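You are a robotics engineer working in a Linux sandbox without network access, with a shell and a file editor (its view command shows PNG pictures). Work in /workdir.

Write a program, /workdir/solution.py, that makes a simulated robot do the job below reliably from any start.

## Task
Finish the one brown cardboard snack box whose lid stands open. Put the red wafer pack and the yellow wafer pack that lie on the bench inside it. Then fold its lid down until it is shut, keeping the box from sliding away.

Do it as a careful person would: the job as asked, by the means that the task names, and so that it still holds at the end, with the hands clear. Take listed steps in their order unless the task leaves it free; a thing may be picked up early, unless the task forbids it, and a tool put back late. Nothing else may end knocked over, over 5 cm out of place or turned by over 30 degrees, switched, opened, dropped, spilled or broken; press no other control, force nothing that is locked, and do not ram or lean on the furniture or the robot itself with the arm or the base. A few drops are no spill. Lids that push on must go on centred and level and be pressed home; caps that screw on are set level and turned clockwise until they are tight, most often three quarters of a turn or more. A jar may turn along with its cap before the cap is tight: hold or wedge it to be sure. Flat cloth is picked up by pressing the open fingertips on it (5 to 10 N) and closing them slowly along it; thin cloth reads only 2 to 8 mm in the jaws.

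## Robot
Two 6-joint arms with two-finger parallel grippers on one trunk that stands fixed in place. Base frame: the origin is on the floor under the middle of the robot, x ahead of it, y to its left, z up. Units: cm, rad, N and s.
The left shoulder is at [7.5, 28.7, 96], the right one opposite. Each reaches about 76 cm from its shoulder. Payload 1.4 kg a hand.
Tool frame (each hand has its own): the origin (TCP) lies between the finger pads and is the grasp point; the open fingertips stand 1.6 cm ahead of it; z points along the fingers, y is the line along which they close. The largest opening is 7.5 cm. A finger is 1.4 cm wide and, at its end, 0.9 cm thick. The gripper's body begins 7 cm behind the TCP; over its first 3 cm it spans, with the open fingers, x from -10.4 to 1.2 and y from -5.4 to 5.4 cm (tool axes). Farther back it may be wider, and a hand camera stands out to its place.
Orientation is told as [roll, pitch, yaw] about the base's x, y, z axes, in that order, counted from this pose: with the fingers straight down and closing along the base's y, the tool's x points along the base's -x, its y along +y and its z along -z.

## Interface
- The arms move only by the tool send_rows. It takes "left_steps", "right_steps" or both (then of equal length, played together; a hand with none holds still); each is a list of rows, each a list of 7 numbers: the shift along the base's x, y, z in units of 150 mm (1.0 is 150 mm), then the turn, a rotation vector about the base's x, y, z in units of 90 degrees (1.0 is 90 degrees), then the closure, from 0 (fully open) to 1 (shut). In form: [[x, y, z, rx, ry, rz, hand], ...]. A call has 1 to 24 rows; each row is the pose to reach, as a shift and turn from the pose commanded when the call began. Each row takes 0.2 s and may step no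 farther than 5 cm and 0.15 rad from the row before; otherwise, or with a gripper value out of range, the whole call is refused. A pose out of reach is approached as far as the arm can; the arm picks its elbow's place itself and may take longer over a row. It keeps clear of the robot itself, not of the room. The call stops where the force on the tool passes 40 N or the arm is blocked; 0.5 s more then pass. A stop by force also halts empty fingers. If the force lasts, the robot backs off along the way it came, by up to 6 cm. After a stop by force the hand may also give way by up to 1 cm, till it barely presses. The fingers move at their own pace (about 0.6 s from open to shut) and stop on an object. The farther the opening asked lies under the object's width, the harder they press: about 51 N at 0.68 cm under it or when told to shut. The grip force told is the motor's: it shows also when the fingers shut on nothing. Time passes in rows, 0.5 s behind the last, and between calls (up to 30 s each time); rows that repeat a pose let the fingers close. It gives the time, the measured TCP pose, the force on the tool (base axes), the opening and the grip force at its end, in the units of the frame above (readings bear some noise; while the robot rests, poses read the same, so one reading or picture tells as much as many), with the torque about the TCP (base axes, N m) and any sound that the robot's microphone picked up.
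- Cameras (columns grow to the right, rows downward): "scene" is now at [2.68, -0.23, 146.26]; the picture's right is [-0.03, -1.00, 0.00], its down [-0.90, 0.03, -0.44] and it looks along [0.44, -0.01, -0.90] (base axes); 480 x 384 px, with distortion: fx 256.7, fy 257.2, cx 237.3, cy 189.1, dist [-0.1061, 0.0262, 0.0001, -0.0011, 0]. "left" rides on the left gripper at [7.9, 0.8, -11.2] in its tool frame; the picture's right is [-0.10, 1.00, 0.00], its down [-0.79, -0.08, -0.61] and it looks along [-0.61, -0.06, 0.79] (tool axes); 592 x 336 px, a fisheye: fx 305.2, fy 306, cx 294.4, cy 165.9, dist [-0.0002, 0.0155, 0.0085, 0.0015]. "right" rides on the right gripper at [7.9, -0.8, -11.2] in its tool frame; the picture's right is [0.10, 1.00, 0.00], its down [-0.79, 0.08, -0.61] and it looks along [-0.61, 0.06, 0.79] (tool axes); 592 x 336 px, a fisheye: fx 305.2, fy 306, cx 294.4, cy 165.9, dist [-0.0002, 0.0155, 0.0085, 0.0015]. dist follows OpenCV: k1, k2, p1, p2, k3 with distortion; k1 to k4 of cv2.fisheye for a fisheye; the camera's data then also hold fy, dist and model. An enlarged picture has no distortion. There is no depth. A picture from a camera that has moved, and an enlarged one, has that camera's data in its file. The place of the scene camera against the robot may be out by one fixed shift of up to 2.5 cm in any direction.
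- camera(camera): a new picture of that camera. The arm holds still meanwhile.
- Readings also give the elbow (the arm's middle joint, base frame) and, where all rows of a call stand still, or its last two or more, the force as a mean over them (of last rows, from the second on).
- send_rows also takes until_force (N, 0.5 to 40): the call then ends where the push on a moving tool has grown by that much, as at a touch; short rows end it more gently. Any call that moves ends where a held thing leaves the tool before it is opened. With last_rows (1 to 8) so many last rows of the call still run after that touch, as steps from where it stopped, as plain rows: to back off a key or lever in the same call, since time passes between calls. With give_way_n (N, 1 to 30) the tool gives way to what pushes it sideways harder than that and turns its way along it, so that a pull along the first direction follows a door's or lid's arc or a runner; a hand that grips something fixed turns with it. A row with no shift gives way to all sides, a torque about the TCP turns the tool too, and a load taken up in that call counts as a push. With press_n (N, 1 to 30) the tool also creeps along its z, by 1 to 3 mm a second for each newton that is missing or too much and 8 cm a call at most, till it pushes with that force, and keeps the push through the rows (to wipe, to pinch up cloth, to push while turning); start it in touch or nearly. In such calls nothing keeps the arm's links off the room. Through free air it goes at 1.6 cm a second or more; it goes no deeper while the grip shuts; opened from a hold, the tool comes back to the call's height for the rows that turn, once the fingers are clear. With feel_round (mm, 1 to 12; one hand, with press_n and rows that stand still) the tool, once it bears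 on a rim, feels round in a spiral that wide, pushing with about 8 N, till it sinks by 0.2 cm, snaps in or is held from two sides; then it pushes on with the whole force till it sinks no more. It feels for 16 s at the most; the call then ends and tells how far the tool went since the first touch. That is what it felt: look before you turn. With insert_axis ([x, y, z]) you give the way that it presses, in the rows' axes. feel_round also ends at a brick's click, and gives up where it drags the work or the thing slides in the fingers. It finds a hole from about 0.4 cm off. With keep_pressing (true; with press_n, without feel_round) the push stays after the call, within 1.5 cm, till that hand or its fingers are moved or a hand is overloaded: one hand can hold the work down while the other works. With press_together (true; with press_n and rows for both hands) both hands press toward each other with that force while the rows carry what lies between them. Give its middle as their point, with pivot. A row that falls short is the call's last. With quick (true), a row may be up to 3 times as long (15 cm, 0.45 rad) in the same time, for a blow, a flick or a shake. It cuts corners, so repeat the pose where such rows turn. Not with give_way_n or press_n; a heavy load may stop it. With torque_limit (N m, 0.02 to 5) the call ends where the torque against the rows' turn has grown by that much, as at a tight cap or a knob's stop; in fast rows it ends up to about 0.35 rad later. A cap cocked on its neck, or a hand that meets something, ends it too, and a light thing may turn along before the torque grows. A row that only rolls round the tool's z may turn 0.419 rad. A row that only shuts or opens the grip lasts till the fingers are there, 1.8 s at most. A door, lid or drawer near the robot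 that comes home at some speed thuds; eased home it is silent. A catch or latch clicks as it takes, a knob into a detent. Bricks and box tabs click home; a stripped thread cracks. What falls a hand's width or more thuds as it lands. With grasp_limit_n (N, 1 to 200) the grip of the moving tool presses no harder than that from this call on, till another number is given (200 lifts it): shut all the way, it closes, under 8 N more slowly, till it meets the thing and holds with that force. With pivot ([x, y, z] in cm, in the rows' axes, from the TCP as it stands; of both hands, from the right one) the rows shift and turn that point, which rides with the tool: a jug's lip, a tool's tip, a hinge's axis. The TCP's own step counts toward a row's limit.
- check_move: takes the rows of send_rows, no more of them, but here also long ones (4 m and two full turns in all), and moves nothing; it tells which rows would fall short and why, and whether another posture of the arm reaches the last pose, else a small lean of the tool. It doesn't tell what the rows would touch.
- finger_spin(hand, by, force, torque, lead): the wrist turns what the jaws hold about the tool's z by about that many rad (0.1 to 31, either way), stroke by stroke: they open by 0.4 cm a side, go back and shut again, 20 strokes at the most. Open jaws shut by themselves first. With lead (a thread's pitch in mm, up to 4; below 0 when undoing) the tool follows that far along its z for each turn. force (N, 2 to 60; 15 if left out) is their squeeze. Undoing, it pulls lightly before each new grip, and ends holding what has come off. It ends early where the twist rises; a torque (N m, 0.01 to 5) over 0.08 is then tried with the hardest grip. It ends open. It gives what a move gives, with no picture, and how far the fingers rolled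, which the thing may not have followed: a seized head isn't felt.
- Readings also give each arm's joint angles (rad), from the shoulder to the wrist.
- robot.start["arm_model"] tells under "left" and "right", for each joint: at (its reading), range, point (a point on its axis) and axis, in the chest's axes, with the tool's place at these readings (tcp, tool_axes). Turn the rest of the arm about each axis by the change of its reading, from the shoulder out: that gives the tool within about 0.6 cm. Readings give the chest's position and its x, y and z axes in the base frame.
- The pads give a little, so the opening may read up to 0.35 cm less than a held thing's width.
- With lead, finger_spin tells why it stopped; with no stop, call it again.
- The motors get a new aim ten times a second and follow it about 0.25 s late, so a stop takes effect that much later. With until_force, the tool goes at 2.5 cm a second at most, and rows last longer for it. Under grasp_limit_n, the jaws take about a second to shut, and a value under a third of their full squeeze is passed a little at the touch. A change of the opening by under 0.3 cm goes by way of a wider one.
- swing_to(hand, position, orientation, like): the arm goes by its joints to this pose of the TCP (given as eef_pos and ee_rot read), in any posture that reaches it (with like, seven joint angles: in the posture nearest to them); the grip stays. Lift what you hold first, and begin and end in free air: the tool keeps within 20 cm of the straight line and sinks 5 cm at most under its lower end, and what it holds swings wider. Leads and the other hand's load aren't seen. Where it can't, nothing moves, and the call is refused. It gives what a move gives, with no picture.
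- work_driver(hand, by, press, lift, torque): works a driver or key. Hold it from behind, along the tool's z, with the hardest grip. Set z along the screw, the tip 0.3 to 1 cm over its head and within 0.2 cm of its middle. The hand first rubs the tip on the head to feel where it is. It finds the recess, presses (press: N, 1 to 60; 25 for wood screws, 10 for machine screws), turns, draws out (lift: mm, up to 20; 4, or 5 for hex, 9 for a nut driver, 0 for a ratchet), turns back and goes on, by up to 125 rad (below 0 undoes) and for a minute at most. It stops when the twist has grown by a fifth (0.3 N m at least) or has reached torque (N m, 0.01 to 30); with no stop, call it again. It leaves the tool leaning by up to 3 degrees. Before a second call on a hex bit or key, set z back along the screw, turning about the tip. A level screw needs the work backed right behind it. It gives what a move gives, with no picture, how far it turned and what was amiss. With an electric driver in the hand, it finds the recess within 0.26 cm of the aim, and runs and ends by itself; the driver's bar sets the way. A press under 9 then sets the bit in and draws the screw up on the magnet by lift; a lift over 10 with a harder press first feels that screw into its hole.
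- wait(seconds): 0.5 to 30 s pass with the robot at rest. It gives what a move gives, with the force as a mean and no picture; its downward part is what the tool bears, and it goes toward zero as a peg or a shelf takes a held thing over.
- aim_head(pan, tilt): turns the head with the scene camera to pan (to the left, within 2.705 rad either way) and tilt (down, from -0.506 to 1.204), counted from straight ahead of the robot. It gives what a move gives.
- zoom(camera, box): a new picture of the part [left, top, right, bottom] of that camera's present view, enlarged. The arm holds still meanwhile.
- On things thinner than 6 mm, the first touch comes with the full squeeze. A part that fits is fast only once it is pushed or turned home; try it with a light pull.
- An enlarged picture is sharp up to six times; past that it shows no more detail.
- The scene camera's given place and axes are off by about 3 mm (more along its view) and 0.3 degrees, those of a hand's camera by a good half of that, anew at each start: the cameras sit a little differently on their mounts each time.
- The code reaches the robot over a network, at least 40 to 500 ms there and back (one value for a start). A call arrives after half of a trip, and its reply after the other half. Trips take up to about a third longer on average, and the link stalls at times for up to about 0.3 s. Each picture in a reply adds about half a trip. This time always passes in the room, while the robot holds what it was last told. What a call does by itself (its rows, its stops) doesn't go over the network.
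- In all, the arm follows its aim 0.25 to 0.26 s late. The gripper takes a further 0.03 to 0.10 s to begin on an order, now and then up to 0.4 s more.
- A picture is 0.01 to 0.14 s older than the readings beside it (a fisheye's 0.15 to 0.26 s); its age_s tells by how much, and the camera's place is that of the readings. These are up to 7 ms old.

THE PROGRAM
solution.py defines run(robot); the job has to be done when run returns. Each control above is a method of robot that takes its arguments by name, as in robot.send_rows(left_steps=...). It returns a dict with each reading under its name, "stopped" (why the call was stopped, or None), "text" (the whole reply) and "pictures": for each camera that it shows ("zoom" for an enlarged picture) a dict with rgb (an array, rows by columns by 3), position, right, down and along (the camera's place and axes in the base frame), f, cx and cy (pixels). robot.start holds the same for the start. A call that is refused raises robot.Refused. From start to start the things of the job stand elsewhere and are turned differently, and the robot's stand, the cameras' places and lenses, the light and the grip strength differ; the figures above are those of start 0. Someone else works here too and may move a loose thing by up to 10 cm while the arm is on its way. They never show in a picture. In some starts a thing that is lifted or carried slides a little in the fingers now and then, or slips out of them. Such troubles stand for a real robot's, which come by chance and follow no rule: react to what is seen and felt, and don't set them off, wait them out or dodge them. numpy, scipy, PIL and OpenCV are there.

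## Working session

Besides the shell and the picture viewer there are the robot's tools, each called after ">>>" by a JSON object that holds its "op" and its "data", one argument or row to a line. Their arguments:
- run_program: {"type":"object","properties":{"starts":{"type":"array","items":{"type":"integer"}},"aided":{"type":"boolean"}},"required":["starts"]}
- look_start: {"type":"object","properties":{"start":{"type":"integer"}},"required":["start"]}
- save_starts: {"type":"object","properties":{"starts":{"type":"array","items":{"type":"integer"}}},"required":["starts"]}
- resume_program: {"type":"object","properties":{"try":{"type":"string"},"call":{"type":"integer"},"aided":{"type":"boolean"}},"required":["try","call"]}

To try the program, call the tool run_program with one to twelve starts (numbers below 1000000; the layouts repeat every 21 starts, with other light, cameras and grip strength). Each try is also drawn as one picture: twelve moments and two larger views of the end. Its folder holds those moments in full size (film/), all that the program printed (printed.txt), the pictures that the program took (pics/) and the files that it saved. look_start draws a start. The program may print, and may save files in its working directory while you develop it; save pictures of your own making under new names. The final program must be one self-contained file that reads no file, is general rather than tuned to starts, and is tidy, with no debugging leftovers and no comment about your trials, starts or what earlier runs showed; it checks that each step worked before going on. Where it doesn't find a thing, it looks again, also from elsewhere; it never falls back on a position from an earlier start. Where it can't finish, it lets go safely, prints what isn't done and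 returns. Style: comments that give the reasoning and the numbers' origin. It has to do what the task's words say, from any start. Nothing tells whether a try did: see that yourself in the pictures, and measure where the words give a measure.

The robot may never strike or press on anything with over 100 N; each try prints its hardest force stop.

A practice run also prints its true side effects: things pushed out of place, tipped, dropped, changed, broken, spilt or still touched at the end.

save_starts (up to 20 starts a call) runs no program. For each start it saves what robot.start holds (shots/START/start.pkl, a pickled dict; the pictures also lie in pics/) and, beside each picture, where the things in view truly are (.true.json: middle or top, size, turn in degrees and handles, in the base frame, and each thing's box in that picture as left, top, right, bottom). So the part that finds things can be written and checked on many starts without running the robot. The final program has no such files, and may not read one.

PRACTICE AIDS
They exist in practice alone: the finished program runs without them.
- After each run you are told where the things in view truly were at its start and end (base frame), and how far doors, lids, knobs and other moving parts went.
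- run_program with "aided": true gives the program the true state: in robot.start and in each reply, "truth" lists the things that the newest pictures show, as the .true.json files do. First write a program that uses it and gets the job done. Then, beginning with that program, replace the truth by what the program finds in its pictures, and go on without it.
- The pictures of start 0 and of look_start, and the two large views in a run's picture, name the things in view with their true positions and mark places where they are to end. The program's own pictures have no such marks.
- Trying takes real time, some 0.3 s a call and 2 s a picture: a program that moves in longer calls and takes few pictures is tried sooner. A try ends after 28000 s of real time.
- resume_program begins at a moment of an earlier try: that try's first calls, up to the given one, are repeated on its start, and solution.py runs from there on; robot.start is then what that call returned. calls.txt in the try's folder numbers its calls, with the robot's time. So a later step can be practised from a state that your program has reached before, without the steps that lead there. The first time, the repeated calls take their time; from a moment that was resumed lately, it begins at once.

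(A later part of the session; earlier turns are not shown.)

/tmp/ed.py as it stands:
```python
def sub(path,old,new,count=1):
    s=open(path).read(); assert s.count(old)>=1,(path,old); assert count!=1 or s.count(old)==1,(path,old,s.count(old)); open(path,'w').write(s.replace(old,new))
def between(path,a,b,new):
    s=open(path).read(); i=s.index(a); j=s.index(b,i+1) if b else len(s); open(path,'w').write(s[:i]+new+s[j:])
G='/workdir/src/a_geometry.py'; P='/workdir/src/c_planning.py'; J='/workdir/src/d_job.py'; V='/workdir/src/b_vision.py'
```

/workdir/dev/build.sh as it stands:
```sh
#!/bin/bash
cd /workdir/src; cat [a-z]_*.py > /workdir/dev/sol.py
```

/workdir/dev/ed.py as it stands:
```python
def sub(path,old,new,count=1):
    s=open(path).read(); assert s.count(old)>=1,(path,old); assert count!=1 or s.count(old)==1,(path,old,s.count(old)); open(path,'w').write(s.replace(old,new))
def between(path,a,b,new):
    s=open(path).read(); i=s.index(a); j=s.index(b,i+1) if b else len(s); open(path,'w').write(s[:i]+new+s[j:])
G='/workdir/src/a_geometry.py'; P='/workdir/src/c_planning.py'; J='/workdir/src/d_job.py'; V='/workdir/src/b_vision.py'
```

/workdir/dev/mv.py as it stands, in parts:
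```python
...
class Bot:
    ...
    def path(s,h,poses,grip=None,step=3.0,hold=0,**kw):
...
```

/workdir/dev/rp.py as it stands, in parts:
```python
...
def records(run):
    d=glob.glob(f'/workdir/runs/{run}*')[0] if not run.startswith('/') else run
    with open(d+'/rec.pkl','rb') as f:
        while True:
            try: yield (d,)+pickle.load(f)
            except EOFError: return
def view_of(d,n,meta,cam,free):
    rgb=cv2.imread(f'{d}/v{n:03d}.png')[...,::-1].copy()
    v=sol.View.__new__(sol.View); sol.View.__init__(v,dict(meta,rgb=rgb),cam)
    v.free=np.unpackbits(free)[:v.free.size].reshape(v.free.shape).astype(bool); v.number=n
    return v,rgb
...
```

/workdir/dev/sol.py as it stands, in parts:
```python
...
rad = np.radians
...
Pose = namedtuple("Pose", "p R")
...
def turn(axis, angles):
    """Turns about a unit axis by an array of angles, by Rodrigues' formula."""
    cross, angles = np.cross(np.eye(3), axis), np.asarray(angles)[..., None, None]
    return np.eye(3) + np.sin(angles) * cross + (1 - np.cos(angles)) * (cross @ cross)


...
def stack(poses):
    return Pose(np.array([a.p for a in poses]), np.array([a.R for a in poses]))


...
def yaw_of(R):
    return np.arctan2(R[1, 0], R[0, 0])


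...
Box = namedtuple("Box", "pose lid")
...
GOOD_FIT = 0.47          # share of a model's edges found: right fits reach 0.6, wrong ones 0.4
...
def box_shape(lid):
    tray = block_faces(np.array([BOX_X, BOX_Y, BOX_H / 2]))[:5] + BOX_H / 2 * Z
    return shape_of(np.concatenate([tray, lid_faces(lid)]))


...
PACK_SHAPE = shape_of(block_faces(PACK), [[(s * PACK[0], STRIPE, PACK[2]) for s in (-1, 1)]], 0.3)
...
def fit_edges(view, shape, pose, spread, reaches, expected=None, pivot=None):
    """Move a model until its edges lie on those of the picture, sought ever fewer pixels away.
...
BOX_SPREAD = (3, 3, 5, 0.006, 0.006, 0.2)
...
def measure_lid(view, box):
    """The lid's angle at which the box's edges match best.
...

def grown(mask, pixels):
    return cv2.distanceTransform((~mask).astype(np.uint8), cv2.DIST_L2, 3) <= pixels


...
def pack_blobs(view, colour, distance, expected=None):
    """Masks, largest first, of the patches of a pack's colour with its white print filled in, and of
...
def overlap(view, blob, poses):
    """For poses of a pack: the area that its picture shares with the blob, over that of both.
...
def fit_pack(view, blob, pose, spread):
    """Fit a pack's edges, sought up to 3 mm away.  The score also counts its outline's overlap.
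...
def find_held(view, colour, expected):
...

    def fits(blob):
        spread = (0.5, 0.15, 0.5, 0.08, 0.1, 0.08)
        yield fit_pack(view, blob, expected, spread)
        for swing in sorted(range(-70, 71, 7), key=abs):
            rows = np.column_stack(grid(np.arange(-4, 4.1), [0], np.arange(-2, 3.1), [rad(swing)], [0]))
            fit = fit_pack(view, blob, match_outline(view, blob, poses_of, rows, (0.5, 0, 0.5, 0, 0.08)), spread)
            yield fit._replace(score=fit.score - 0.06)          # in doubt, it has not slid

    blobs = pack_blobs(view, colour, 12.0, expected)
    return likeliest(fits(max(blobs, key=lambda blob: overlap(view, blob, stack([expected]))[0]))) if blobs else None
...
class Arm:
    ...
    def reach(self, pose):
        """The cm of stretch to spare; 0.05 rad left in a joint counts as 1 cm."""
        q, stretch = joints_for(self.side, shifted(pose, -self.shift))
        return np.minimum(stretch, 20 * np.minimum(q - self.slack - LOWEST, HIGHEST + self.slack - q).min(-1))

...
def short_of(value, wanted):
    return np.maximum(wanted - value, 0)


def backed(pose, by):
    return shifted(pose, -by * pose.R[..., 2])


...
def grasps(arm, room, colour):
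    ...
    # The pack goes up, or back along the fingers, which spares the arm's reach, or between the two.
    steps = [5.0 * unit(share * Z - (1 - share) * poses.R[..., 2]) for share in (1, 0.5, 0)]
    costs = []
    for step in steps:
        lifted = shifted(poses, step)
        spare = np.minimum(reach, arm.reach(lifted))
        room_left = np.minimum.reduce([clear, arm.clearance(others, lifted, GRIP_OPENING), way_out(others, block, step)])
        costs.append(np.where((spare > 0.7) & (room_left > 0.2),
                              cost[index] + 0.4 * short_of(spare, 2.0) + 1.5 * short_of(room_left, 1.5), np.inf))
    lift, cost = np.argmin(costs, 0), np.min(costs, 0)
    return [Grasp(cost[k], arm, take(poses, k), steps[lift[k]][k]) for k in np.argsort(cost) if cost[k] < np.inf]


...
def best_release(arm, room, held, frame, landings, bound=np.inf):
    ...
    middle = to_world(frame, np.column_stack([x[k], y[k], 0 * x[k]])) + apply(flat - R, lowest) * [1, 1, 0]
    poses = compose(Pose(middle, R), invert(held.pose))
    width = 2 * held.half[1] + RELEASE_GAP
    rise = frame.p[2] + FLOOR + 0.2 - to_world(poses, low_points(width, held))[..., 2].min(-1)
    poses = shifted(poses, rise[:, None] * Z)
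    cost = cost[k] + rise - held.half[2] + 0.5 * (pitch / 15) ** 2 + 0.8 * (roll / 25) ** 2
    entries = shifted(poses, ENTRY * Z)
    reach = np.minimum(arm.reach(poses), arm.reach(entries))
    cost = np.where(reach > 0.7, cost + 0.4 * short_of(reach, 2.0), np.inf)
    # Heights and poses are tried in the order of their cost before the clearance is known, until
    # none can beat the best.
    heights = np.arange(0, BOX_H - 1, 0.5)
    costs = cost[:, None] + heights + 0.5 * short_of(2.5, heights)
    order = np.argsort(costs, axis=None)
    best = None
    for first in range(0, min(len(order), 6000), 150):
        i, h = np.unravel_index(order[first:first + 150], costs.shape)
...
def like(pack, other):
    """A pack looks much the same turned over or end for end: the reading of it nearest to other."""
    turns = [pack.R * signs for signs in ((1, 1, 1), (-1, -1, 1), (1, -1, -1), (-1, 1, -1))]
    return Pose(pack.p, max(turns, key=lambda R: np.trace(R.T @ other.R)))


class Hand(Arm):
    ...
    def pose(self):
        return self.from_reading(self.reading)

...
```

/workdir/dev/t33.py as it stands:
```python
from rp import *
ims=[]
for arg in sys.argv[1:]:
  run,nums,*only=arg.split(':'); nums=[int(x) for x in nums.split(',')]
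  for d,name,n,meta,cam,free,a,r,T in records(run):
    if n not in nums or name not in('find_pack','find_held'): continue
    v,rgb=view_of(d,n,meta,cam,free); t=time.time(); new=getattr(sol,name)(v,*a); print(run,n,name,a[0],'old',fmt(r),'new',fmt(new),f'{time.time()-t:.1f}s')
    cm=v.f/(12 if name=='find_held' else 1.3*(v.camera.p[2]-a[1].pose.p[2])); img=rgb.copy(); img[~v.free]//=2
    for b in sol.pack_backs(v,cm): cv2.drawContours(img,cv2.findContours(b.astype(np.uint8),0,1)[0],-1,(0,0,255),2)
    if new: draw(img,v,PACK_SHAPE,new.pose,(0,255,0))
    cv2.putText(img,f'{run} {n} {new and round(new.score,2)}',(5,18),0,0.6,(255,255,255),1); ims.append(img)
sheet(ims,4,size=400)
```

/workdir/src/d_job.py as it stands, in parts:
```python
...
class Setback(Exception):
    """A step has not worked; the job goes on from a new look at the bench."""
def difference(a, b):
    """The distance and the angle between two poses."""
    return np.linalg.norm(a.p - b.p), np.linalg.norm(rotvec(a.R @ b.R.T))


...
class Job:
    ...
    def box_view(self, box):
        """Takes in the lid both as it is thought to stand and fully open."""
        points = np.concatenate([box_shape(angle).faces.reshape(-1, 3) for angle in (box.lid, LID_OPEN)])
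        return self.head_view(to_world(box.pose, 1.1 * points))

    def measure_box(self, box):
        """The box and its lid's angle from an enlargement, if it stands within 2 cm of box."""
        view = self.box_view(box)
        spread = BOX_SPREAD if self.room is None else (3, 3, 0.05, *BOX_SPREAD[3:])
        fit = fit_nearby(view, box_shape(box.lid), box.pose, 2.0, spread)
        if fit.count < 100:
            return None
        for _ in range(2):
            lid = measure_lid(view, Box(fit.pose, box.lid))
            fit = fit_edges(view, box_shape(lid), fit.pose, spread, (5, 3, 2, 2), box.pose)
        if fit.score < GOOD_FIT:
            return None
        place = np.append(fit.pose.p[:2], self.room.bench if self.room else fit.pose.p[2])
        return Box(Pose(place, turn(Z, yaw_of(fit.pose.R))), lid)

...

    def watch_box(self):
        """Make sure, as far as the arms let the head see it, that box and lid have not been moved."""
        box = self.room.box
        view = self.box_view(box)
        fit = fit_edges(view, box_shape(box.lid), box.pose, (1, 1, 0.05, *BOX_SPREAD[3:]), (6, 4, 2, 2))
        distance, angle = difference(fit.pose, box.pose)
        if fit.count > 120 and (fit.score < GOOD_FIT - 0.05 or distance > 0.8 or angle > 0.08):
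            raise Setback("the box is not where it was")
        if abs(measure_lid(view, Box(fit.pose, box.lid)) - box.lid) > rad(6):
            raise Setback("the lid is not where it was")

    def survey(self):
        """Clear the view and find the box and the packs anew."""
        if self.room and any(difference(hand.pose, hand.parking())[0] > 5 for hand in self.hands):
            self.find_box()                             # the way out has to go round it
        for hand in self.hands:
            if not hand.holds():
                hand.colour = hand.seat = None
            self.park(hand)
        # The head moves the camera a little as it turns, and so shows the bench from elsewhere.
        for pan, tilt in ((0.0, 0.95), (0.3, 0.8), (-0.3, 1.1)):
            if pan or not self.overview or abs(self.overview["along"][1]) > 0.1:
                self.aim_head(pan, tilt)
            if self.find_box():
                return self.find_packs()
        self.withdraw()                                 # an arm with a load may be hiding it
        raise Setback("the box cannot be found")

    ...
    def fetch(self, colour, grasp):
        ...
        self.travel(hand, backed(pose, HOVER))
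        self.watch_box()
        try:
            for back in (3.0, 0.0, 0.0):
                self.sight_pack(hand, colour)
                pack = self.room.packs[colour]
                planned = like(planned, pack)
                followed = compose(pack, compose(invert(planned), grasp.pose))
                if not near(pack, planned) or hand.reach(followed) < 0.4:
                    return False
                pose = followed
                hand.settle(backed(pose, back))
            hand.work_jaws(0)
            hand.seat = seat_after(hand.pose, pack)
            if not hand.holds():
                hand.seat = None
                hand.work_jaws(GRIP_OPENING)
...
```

View /tmp/m.png

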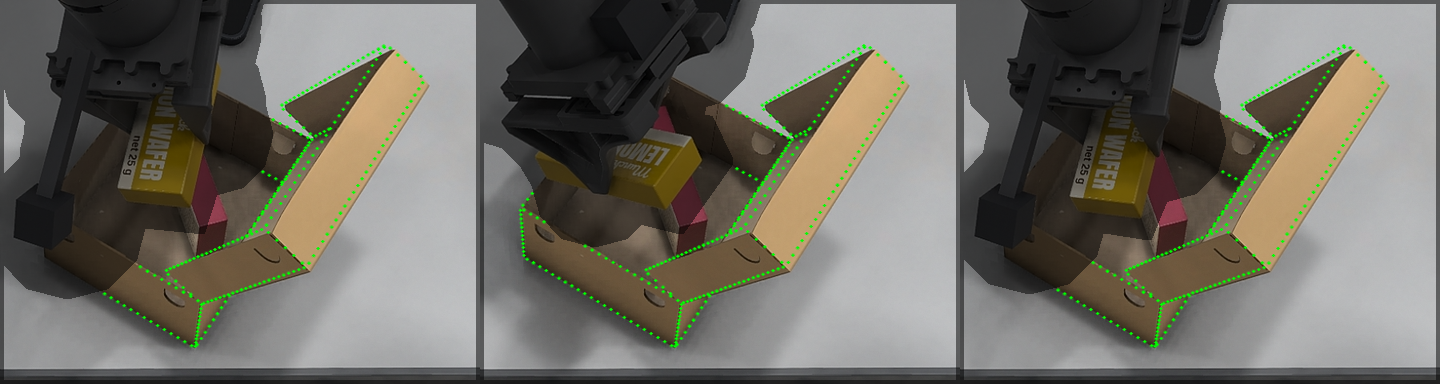

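```bash
cd /workdir/dev; export OMP_NUM_THREADS=1 OPENBLAS_NUM_THREADS=1; cat > t43.py <<'E'
from rp import *
import multiprocessing as mp,os
def fit_box(view,box,spread,expected):
    lid=measure_lid(view,box)
    fits=[(fit_edges(view,box_shape(a),box.pose,spread,(5,3,2,2),expected),a) for a in lid+rad([0,-1,1,-2,2,-3,3])]
    return max(fits,key=lambda f:f[0].score-0.3*abs(f[1]-lid)),fits[0]
def one(run):
    out=[]; seen=set()
    for d,name,n,meta,cam,free,a,r,T in records(run):
        if name!='measure_lid' or not T or n in seen: continue
        seen.add(n)
        lid=[t['now'] for t in T if t['name']=='lid']
        if not lid or (abs(lid[0]-117.4)<0.3 and n%4): continue
        v,rgb=view_of(d,n,meta,cam,free); box=a[0]
        level=Pose(box.pose.p,turn(Z,yaw_of(box.pose.R)))
        (f,ang),(f0,a0)=fit_box(v,box,(3,3,0.05,*BOX_SPREAD[3:]),level)
        out.append((os.path.basename(run),n,lid[0],np.degrees(a0),np.degrees(ang),f0.score,f.score,f.count))
    return out
if __name__=='__main__':
    runs=[r for r in sorted(glob.glob('/workdir/runs/03[4-8]*')) if os.path.exists(r+'/rec.pkl') and '036_start24' not in r]
    with mp.Pool(2) as pool: R=sum(pool.map(one,runs,1),[])
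    pickle.dump(R,open('/tmp/lid.pkl','wb'))
    A=np.array([r[2:] for r in R])
    for name,m in (('shut',A[:,0]<10),('rest',abs(A[:,0]-117.4)<0.3),('other',(A[:,0]>=10)&(abs(A[:,0]-117.4)>=0.3))):
        for k in (1,2): e=A[m,k]-A[m,0]; print(name,m.sum(),'old' if k==1 else 'new','err',np.round(np.percentile(e,[0,5,50,95,100]),1),'score',np.round(np.percentile(A[m,k+2],[0,5,50]),2))
E
timeout 570 python3 t43.py
```

```text
shut 25 old err [-2.3 -2.3 -1.8  0.2  0.7] score [0.57 0.59 0.62]
shut 25 new err [-1.8 -1.8 -0.8  0.2  0.7] score [0.6  0.62 0.66]
rest 33 old err [-0.3 -0.2  0.   0.5  0.5] score [0.51 0.65 0.72]
rest 33 new err [-1.1 -0.2  0.   1.   1.8] score [0.61 0.65 0.72]
other 258 old err [-3.8 -1.9 -0.   1.3  1.4] score [0.41 0.58 0.68]
other 258 new err [-2.9 -0.7  0.3  1.5  1.8] score [0.47 0.65 0.7 ]
```

```bash
cd /workdir/dev; cat > /tmp/e2.py <<'E'
from ed import *
sub(V,'''def grown(mask, pixels):''','''def fit_box(view, box, spread, expected):
    """The box's fit and its lid's angle.  A slight tilt of the one looks much like a turn of the other,
    so angles near the measured one are fitted too."""
    lid = measure_lid(view, box)
    fits = [(fit_edges(view, box_shape(angle), box.pose, spread, (6, 4, 2, 2), expected), angle)
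            for angle in np.maximum(lid + rad(np.arange(-3, 4)), 0)]
    return max(fits, key=lambda pair: pair[0].score - 0.3 * abs(pair[1] - lid))


def grown(mask, pixels):''')
sub(J,'''        for _ in range(2):
            lid = measure_lid(view, Box(fit.pose, box.lid))
            fit = fit_edges(view, box_shape(lid), fit.pose, spread, (5, 3, 2, 2), box.pose)
''','''        for _ in range(2):
            fit, lid = fit_box(view, Box(fit.pose, box.lid), spread, box.pose)
''')
between(J,'''    def watch_box(self):''','''    def survey(self):''','''    def watch_box(self):
        """Make sure, as far as the arms let the head see it, that box and lid have not been moved."""
        box = self.room.box
        fit, lid = fit_box(self.box_view(box), box, (1, 1, 0.05, *BOX_SPREAD[3:]), box.pose)
        distance, angle = difference(fit.pose, box.pose)
        # A poor fit may also come from an arm's shadow, which must not hold up the job time and again.
        lost = fit.score < GOOD_FIT - 0.05 and self.tries["lost"] < 2
        if fit.count > 120 and (lost or distance > 0.8 or angle > 0.08):
            self.tries["lost"] += lost
            raise Setback("the box is not where it was")
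        if abs(lid - box.lid) > rad(6):
            raise Setback("the lid is not where it was")

''')
# keep off the stretch at which the arm wobbles
sub(P,'''def backed(pose, by):''','''def strain(reach):
    """The cost of having little reach to spare; under 1 cm the outstretched arm may wobble."""
    return 0.4 * short_of(reach, 2.0) + 2 * short_of(reach, 1.5)


def backed(pose, by):''')
sub(P,"cost[index] + 0.4 * short_of(spare, 2.0) + 1.5","cost[index] + strain(spare) + 1.5")
sub(P,"cost + 0.4 * short_of(reach, 2.0), np.inf)","cost + strain(reach), np.inf)")
sub(J,"hand.reach(followed) < 0.4:","hand.reach(followed) < min(1.0, hand.reach(grasp.pose) - 0.3):")
E
PYTHONPATH=. python3 /tmp/e2.py && bash build.sh; grep -n "def survey" -B3 ../src/d_job.py; export OMP_NUM_THREADS=1 OPENBLAS_NUM_THREADS=1; python3 t33.py 037_start21:111,114,124,128
```

```text
261-        if abs(lid - box.lid) > rad(6):
262-            raise Setback("the lid is not where it was")
263-
264:    def survey(self):
037_start21 111 find_held yellow old Fit(1.05 n102 P([-0.1  0.   0.9] z[-0.15 -0.01 -0.99] y-0)) new Fit(1.05 n102 P([-0.1  0.   0.9] z[-0.15 -0.01 -0.99] y-0)) 0.1s
037_start21 114 find_held yellow old Fit(0.89 n104 P([0.2 0.1 1.5] z[-0.46 -0.02 -0.89] y-1)) new Fit(0.89 n104 P([0.2 0.1 1.5] z[-0.46 -0.02 -0.89] y-1)) 3.5s
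037_start21 124 find_held yellow old Fit(1.03 n101 P([-0.1  0.   0.7] z[-0.14  0.   -0.99] y0)) new Fit(1.03 n101 P([-0.1  0.   0.7] z[-0.14  0.   -0.99] y0)) 1.0s
037_start21 128 find_held yellow old Fit(0.88 n104 P([0.5 0.1 1.5] z[-0.56 -0.05 -0.83] y-1)) new Fit(0.88 n104 P([0.5 0.1 1.5] z[-0.56 -0.05 -0.83] y-1)) 3.4s
```

View /tmp/m.png

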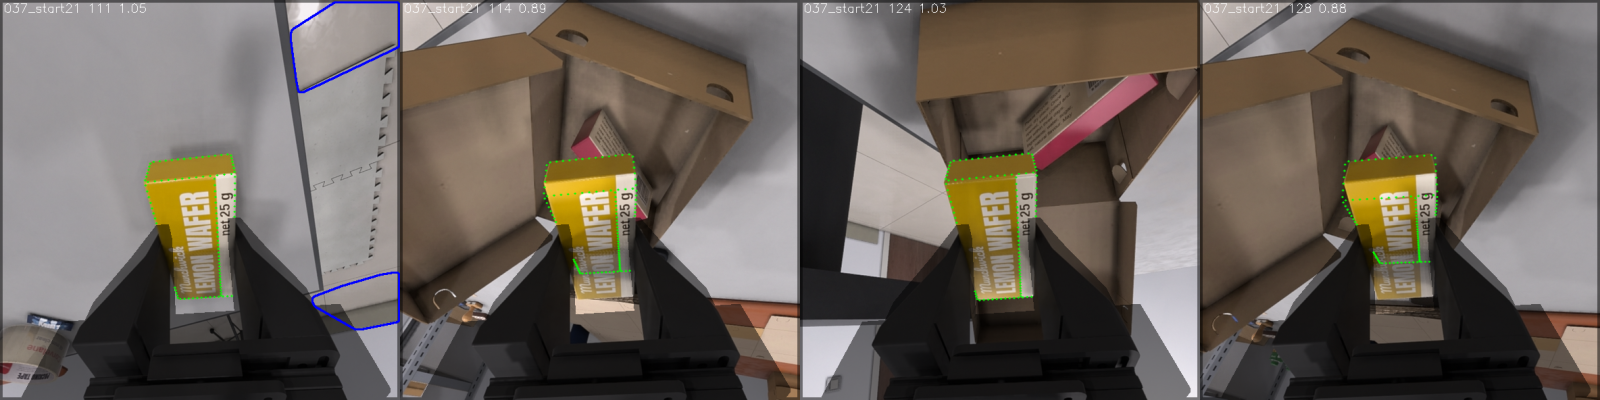

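```bash
cd /workdir/dev; export OMP_NUM_THREADS=1 OPENBLAS_NUM_THREADS=1; cat > t44.py <<'E'
from rp import *
import multiprocessing as mp,os
def one(run):
    out=[]
    for d,name,n,meta,cam,free,a,r,T in records(run):
        if name!='find_held' or not os.path.exists(f'{d}/v{n:03d}.png'): continue
        v,rgb=view_of(d,n,meta,cam,free); colour,expected=a
        blobs=pack_blobs(v,colour,12.0,expected)
        if not blobs: out.append((os.path.basename(run),n,0,0,0,0,0,0,0)); continue
        blob=max(blobs,key=lambda b:overlap(v,b,stack([expected]))[0])
        f=fit_pack(v,blob,expected,(0.5,0.15,0.5,0.08,0.1,0.08)); ov=overlap(v,blob,stack([f.pose]))[0]; edge=(f.score/max(ov,1e-6)-0.5)/0.75
        e2=ov2=dist=ang=0
        if r:
            dist,ang=difference(like(r.pose,f.pose),f.pose); ov2=overlap(v,blob,stack([r.pose]))[0]; e2=fit_edges(v,PACK_SHAPE,r.pose,(0.5,0.15,0.5,0.08,0.1,0.08),(2,)).score
        out.append((os.path.basename(run),n,f.score,edge,ov,dist,np.degrees(ang),e2,ov2))
    return out
if __name__=='__main__':
    runs=[r for r in sorted(glob.glob('/workdir/runs/0[23]*')) if os.path.exists(r+'/rec.pkl') and os.path.basename(r)>'024']
    with mp.Pool(2) as pool: R=sum(pool.map(one,runs,1),[])
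    print(len(R)); A=np.array([r[2:] for r in R]); same=(A[:,3]<0.5)&(A[:,4]<5)
    print('same: edge',np.round(np.percentile(A[same,1],[0,2,10,50]),2),'overlap',np.round(np.percentile(A[same,2],[0,2,10,50]),2))
    for r,s in zip(R,same):
        if not s: print(r[0],r[1],'unmoved score %.2f edge %.2f ov %.2f | dist %.1f ang %.0f edge %.2f ov %.2f'%r[2:])
E
timeout 570 python3 t44.py
```

```text
293
same: edge [0.4  0.54 0.7  0.77] overlap [0.53 0.81 0.95 0.97]
024_start35 31 unmoved score 0.88 edge 0.58 ov 0.94 | dist 0.9 ang 4 edge 0.67 ov 0.99
024_start40 38 unmoved score 0.52 edge 0.29 ov 0.72 | dist 0.6 ang 9 edge 0.61 ov 0.99
026_start42 31 unmoved score 0.62 edge 0.36 ov 0.81 | dist 1.1 ang 2 edge 0.73 ov 0.96
026_start45 62 unmoved score 0.38 edge 0.33 ov 0.51 | dist 2.0 ang 6 edge 0.84 ov 0.97
026_start53 106 unmoved score 0.85 edge 0.63 ov 0.88 | dist 3.6 ang 27 edge 0.90 ov 0.99
026_start53 150 unmoved score 0.51 edge 0.65 ov 0.52 | dist 1.6 ang 10 edge 0.83 ov 0.96
028_start127 28 unmoved score 0.89 edge 0.60 ov 0.93 | dist 0.7 ang 1 edge 0.83 ov 0.99
031_start182 155 unmoved score 0.80 edge 0.53 ov 0.89 | dist 2.5 ang 29 edge 0.80 ov 0.97
034_start45 34 unmoved score 0.62 edge 0.37 ov 0.79 | dist 2.2 ang 9 edge 0.54 ov 0.75
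034_start45 37 unmoved score 0.66 edge 0.49 ov 0.76 | dist 2.4 ang 16 edge 0.70 ov 0.96
036_start32 112 unmoved score 0.64 edge 0.43 ov 0.77 | dist 0.5 ang 3 edge 0.74 ov 0.97
037_start21 114 unmoved score 0.85 edge 0.72 ov 0.82 | dist 0.8 ang 19 edge 0.60 ov 0.99
037_start21 124 unmoved score 0.82 edge 0.59 ov 0.87 | dist 0.8 ang 19 edge 0.79 ov 1.00
037_start21 128 unmoved score 0.85 edge 0.72 ov 0.82 | dist 1.0 ang 26 edge 0.59 ov 0.99
```

```bash
cd /workdir/dev; export OMP_NUM_THREADS=1 OPENBLAS_NUM_THREADS=1; cat > /tmp/e3.py <<'E'
from ed import *
sub(V,'''    def fits(blob):
        spread = (0.5, 0.15, 0.5, 0.08, 0.1, 0.08)
        yield fit_pack(view, blob, expected, spread)
''','''    def edges_found(fit):
        return fit_edges(view, PACK_SHAPE, fit.pose, spread, (2,)).score

    def fits(blob):
        unmoved = fit_pack(view, blob, expected, spread)
        yield unmoved
''')
sub(V,'''            yield fit._replace(score=fit.score - 0.06)          # in doubt, it has not slid

    blobs = pack_blobs''','''            if edges_found(fit) > edges_found(unmoved):         # glare cuts the colour short, but not the edges
                yield fit._replace(score=fit.score - 0.06)      # in doubt, it has not slid

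    spread = (0.5, 0.15, 0.5, 0.08, 0.1, 0.08)
    blobs = pack_blobs''')
E
PYTHONPATH=. python3 /tmp/e3.py && bash build.sh; python3 t33.py 037_start21:114,124,128 024_start35:31 024_start40:38 026_start42:31 026_start45:62 026_start53:106,150 028_start127:28 031_start182:155 034_start45:34,37 036_start32:112 | cut -c1-200
```

```text
037_start21 114 find_held yellow old Fit(0.89 n104 P([0.2 0.1 1.5] z[-0.46 -0.02 -0.89] y-1)) new Fit(0.85 n102 P([-0.1  0.   0.9] z[-0.14 -0.03 -0.99] y-0)) 4.2s
037_start21 124 find_held yellow old Fit(1.03 n101 P([-0.1  0.   0.7] z[-0.14  0.   -0.99] y0)) new Fit(1.03 n101 P([-0.1  0.   0.7] z[-0.14  0.   -0.99] y0)) 1.1s
037_start21 128 find_held yellow old Fit(0.88 n104 P([0.5 0.1 1.5] z[-0.56 -0.05 -0.83] y-1)) new Fit(0.85 n102 P([-0.1  0.   0.8] z[-0.14 -0.01 -0.99] y-0)) 3.5s
024_start35 31 find_held red old Fit(0.93 n103 P([0.2 0.2 0.9] z[-0.48  0.05 -0.88] y-0)) new Fit(0.93 n103 P([0.2 0.2 0.9] z[-0.48  0.05 -0.88] y-0)) 2.2s
024_start40 38 find_held red old Fit(0.89 n157 P([ 2.4  0.4 -0.1] z[-0.65  0.21 -0.73] y10)) new Fit(0.89 n157 P([ 2.4  0.4 -0.1] z[-0.65  0.21 -0.73] y10)) 1.5s
026_start42 31 find_held red old Fit(0.95 n113 P([0.6 0.1 1.8] z[-0.32  0.01 -0.95] y-180)) new Fit(0.95 n113 P([0.6 0.1 1.8] z[-0.32  0.01 -0.95] y-180)) 0.2s
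026_start45 62 find_held red old Fit(1.04 n129 P([1.3 0.2 2.5] z[-0.45  0.02 -0.89] y-179)) new Fit(1.04 n129 P([1.3 0.2 2.5] z[-0.45  0.02 -0.89] y-179)) 0.1s
026_start53 106 find_held yellow old Fit(1.07 n28 P([-3.2 -0.   6.4] z[-0.88 -0.01 -0.48] y-178)) new Fit(1.07 n28 P([-3.2 -0.   6.4] z[-0.88 -0.01 -0.48] y-178)) 1.4s
026_start53 150 find_held yellow old Fit(0.99 n24 P([-2.3  0.   4.9] z[-0.86 -0.   -0.51] y-180)) new Fit(0.99 n24 P([-2.3  0.   4.9] z[-0.86 -0.   -0.51] y-180)) 0.2s
028_start127 28 find_held red old Fit(1.05 n134 P([0.7 0.  1.4] z[-0.59 -0.14 -0.79] y172)) new Fit(1.05 n134 P([0.7 0.  1.4] z[-0.59 -0.14 -0.79] y172)) 0.9s
031_start182 155 find_held red old Fit(1.01 n126 P([0.5 0.2 4.3] z[-0.88 -0.07 -0.47] y4)) new Fit(1.01 n126 P([0.5 0.2 4.3] z[-0.88 -0.07 -0.47] y4)) 1.5s
034_start45 34 find_held red old Fit(0.62 n98 P([ 1.7  0.  -0.6] z[-0.73 -0.33 -0.59] y175)) new Fit(0.62 n98 P([ 1.7  0.  -0.6] z[-0.73 -0.33 -0.59] y175)) 1.6s
034_start45 37 find_held red old Fit(0.92 n135 P([0.9 0.2 1.5] z[-0.66 -0.24 -0.71] y165)) new Fit(0.92 n135 P([0.9 0.2 1.5] z[-0.66 -0.24 -0.71] y165)) 2.3s
036_start32 112 find_held yellow old Fit(0.96 n106 P([ 0.7 -0.   1.4] z[-0.56  0.   -0.83] y0)) new Fit(0.96 n106 P([ 0.7 -0.   1.4] z[-0.56  0.   -0.83] y0)) 0.4s
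```

```bash
cd /workdir; python3 - <<'E'
import json,random
random.seed(5)
json.dump([{"slip":round(random.uniform(0.45,1.0),2),"nth":random.choice([1,2])} for _ in range(12)],open('dev/scenarios.json','w'))
E
cat dev/scenarios.json; cat dev/sm.py
```

```text
[{"slip": 0.79, "nth": 2}, {"slip": 0.89, "nth": 1}, {"slip": 0.91, "nth": 1}, {"slip": 0.81, "nth": 1}, {"slip": 0.51, "nth": 2}, {"slip": 0.93, "nth": 2}, {"slip": 0.75, "nth": 1}, {"slip": 0.46, "nth": 1}, {"slip": 0.67, "nth": 1}, {"slip": 0.95, "nth": 2}, {"slip": 0.54, "nth": 1}, {"slip": 0.53, "nth": 2}]"""summary of runs: sm.py 013"""
import sys,glob,re,os
for pat in sys.argv[1:]:
  for d in sorted(glob.glob(f'/workdir/runs/{pat}*'),key=lambda d:(d.split('_')[0],int(d.split('start')[1]))):
    if not os.path.exists(d+'/log.txt'): continue
    L=open(d+'/log.txt').read().split('\n'); out=[]
    for l in L:
        l=l.strip(); m=re.match(r'- (find_pack|find_held|fit_nearby) (v\d+).*-> (Fit\(([\d.-]+) n(\d+)|None)',l)
        if m:
            sc=float(m[4]) if m[4] else 0
            if sc<(0.47 if m[1]=='fit_nearby' else 0.85): out.append(f'{m[1][-4:]}:{m[2]}={sc}')
        elif l.startswith('!!'): out.append('STOP' if not l.startswith('!! None') else re.search(r'heard: ([^\']*)',l)[1])
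        elif l.startswith('! '):
            t='!'+l.split(' ',2)[2]
            if not out or out[-1]!=t: out.append(t)
        elif l.startswith('> fetch'): out.append('F'+l.split()[3][0]+l.split()[2][0])
        elif l.startswith('> drag'): out.append('DRAG')
        elif l.startswith('> put_on_bench'): out.append('RELAY')
        elif l.startswith('> let_go'): out.append('R'+re.search(r'Rel\(([\d.]+)',l)[1])
        elif l.startswith('- closing_plan'): m=re.search(r'Closing\(([\d.]+) (\w).*leave (\d+)',l); out.append(f'C{m[1]}{m[2]}{m[3]}' if m else 'Cnone')
        elif 'Traceback' in l: out.append('TRACEBACK')
        elif l.startswith('cpu'): out.append('t'+l.split()[-1])
    print(os.path.basename(d),' '.join(out))
```

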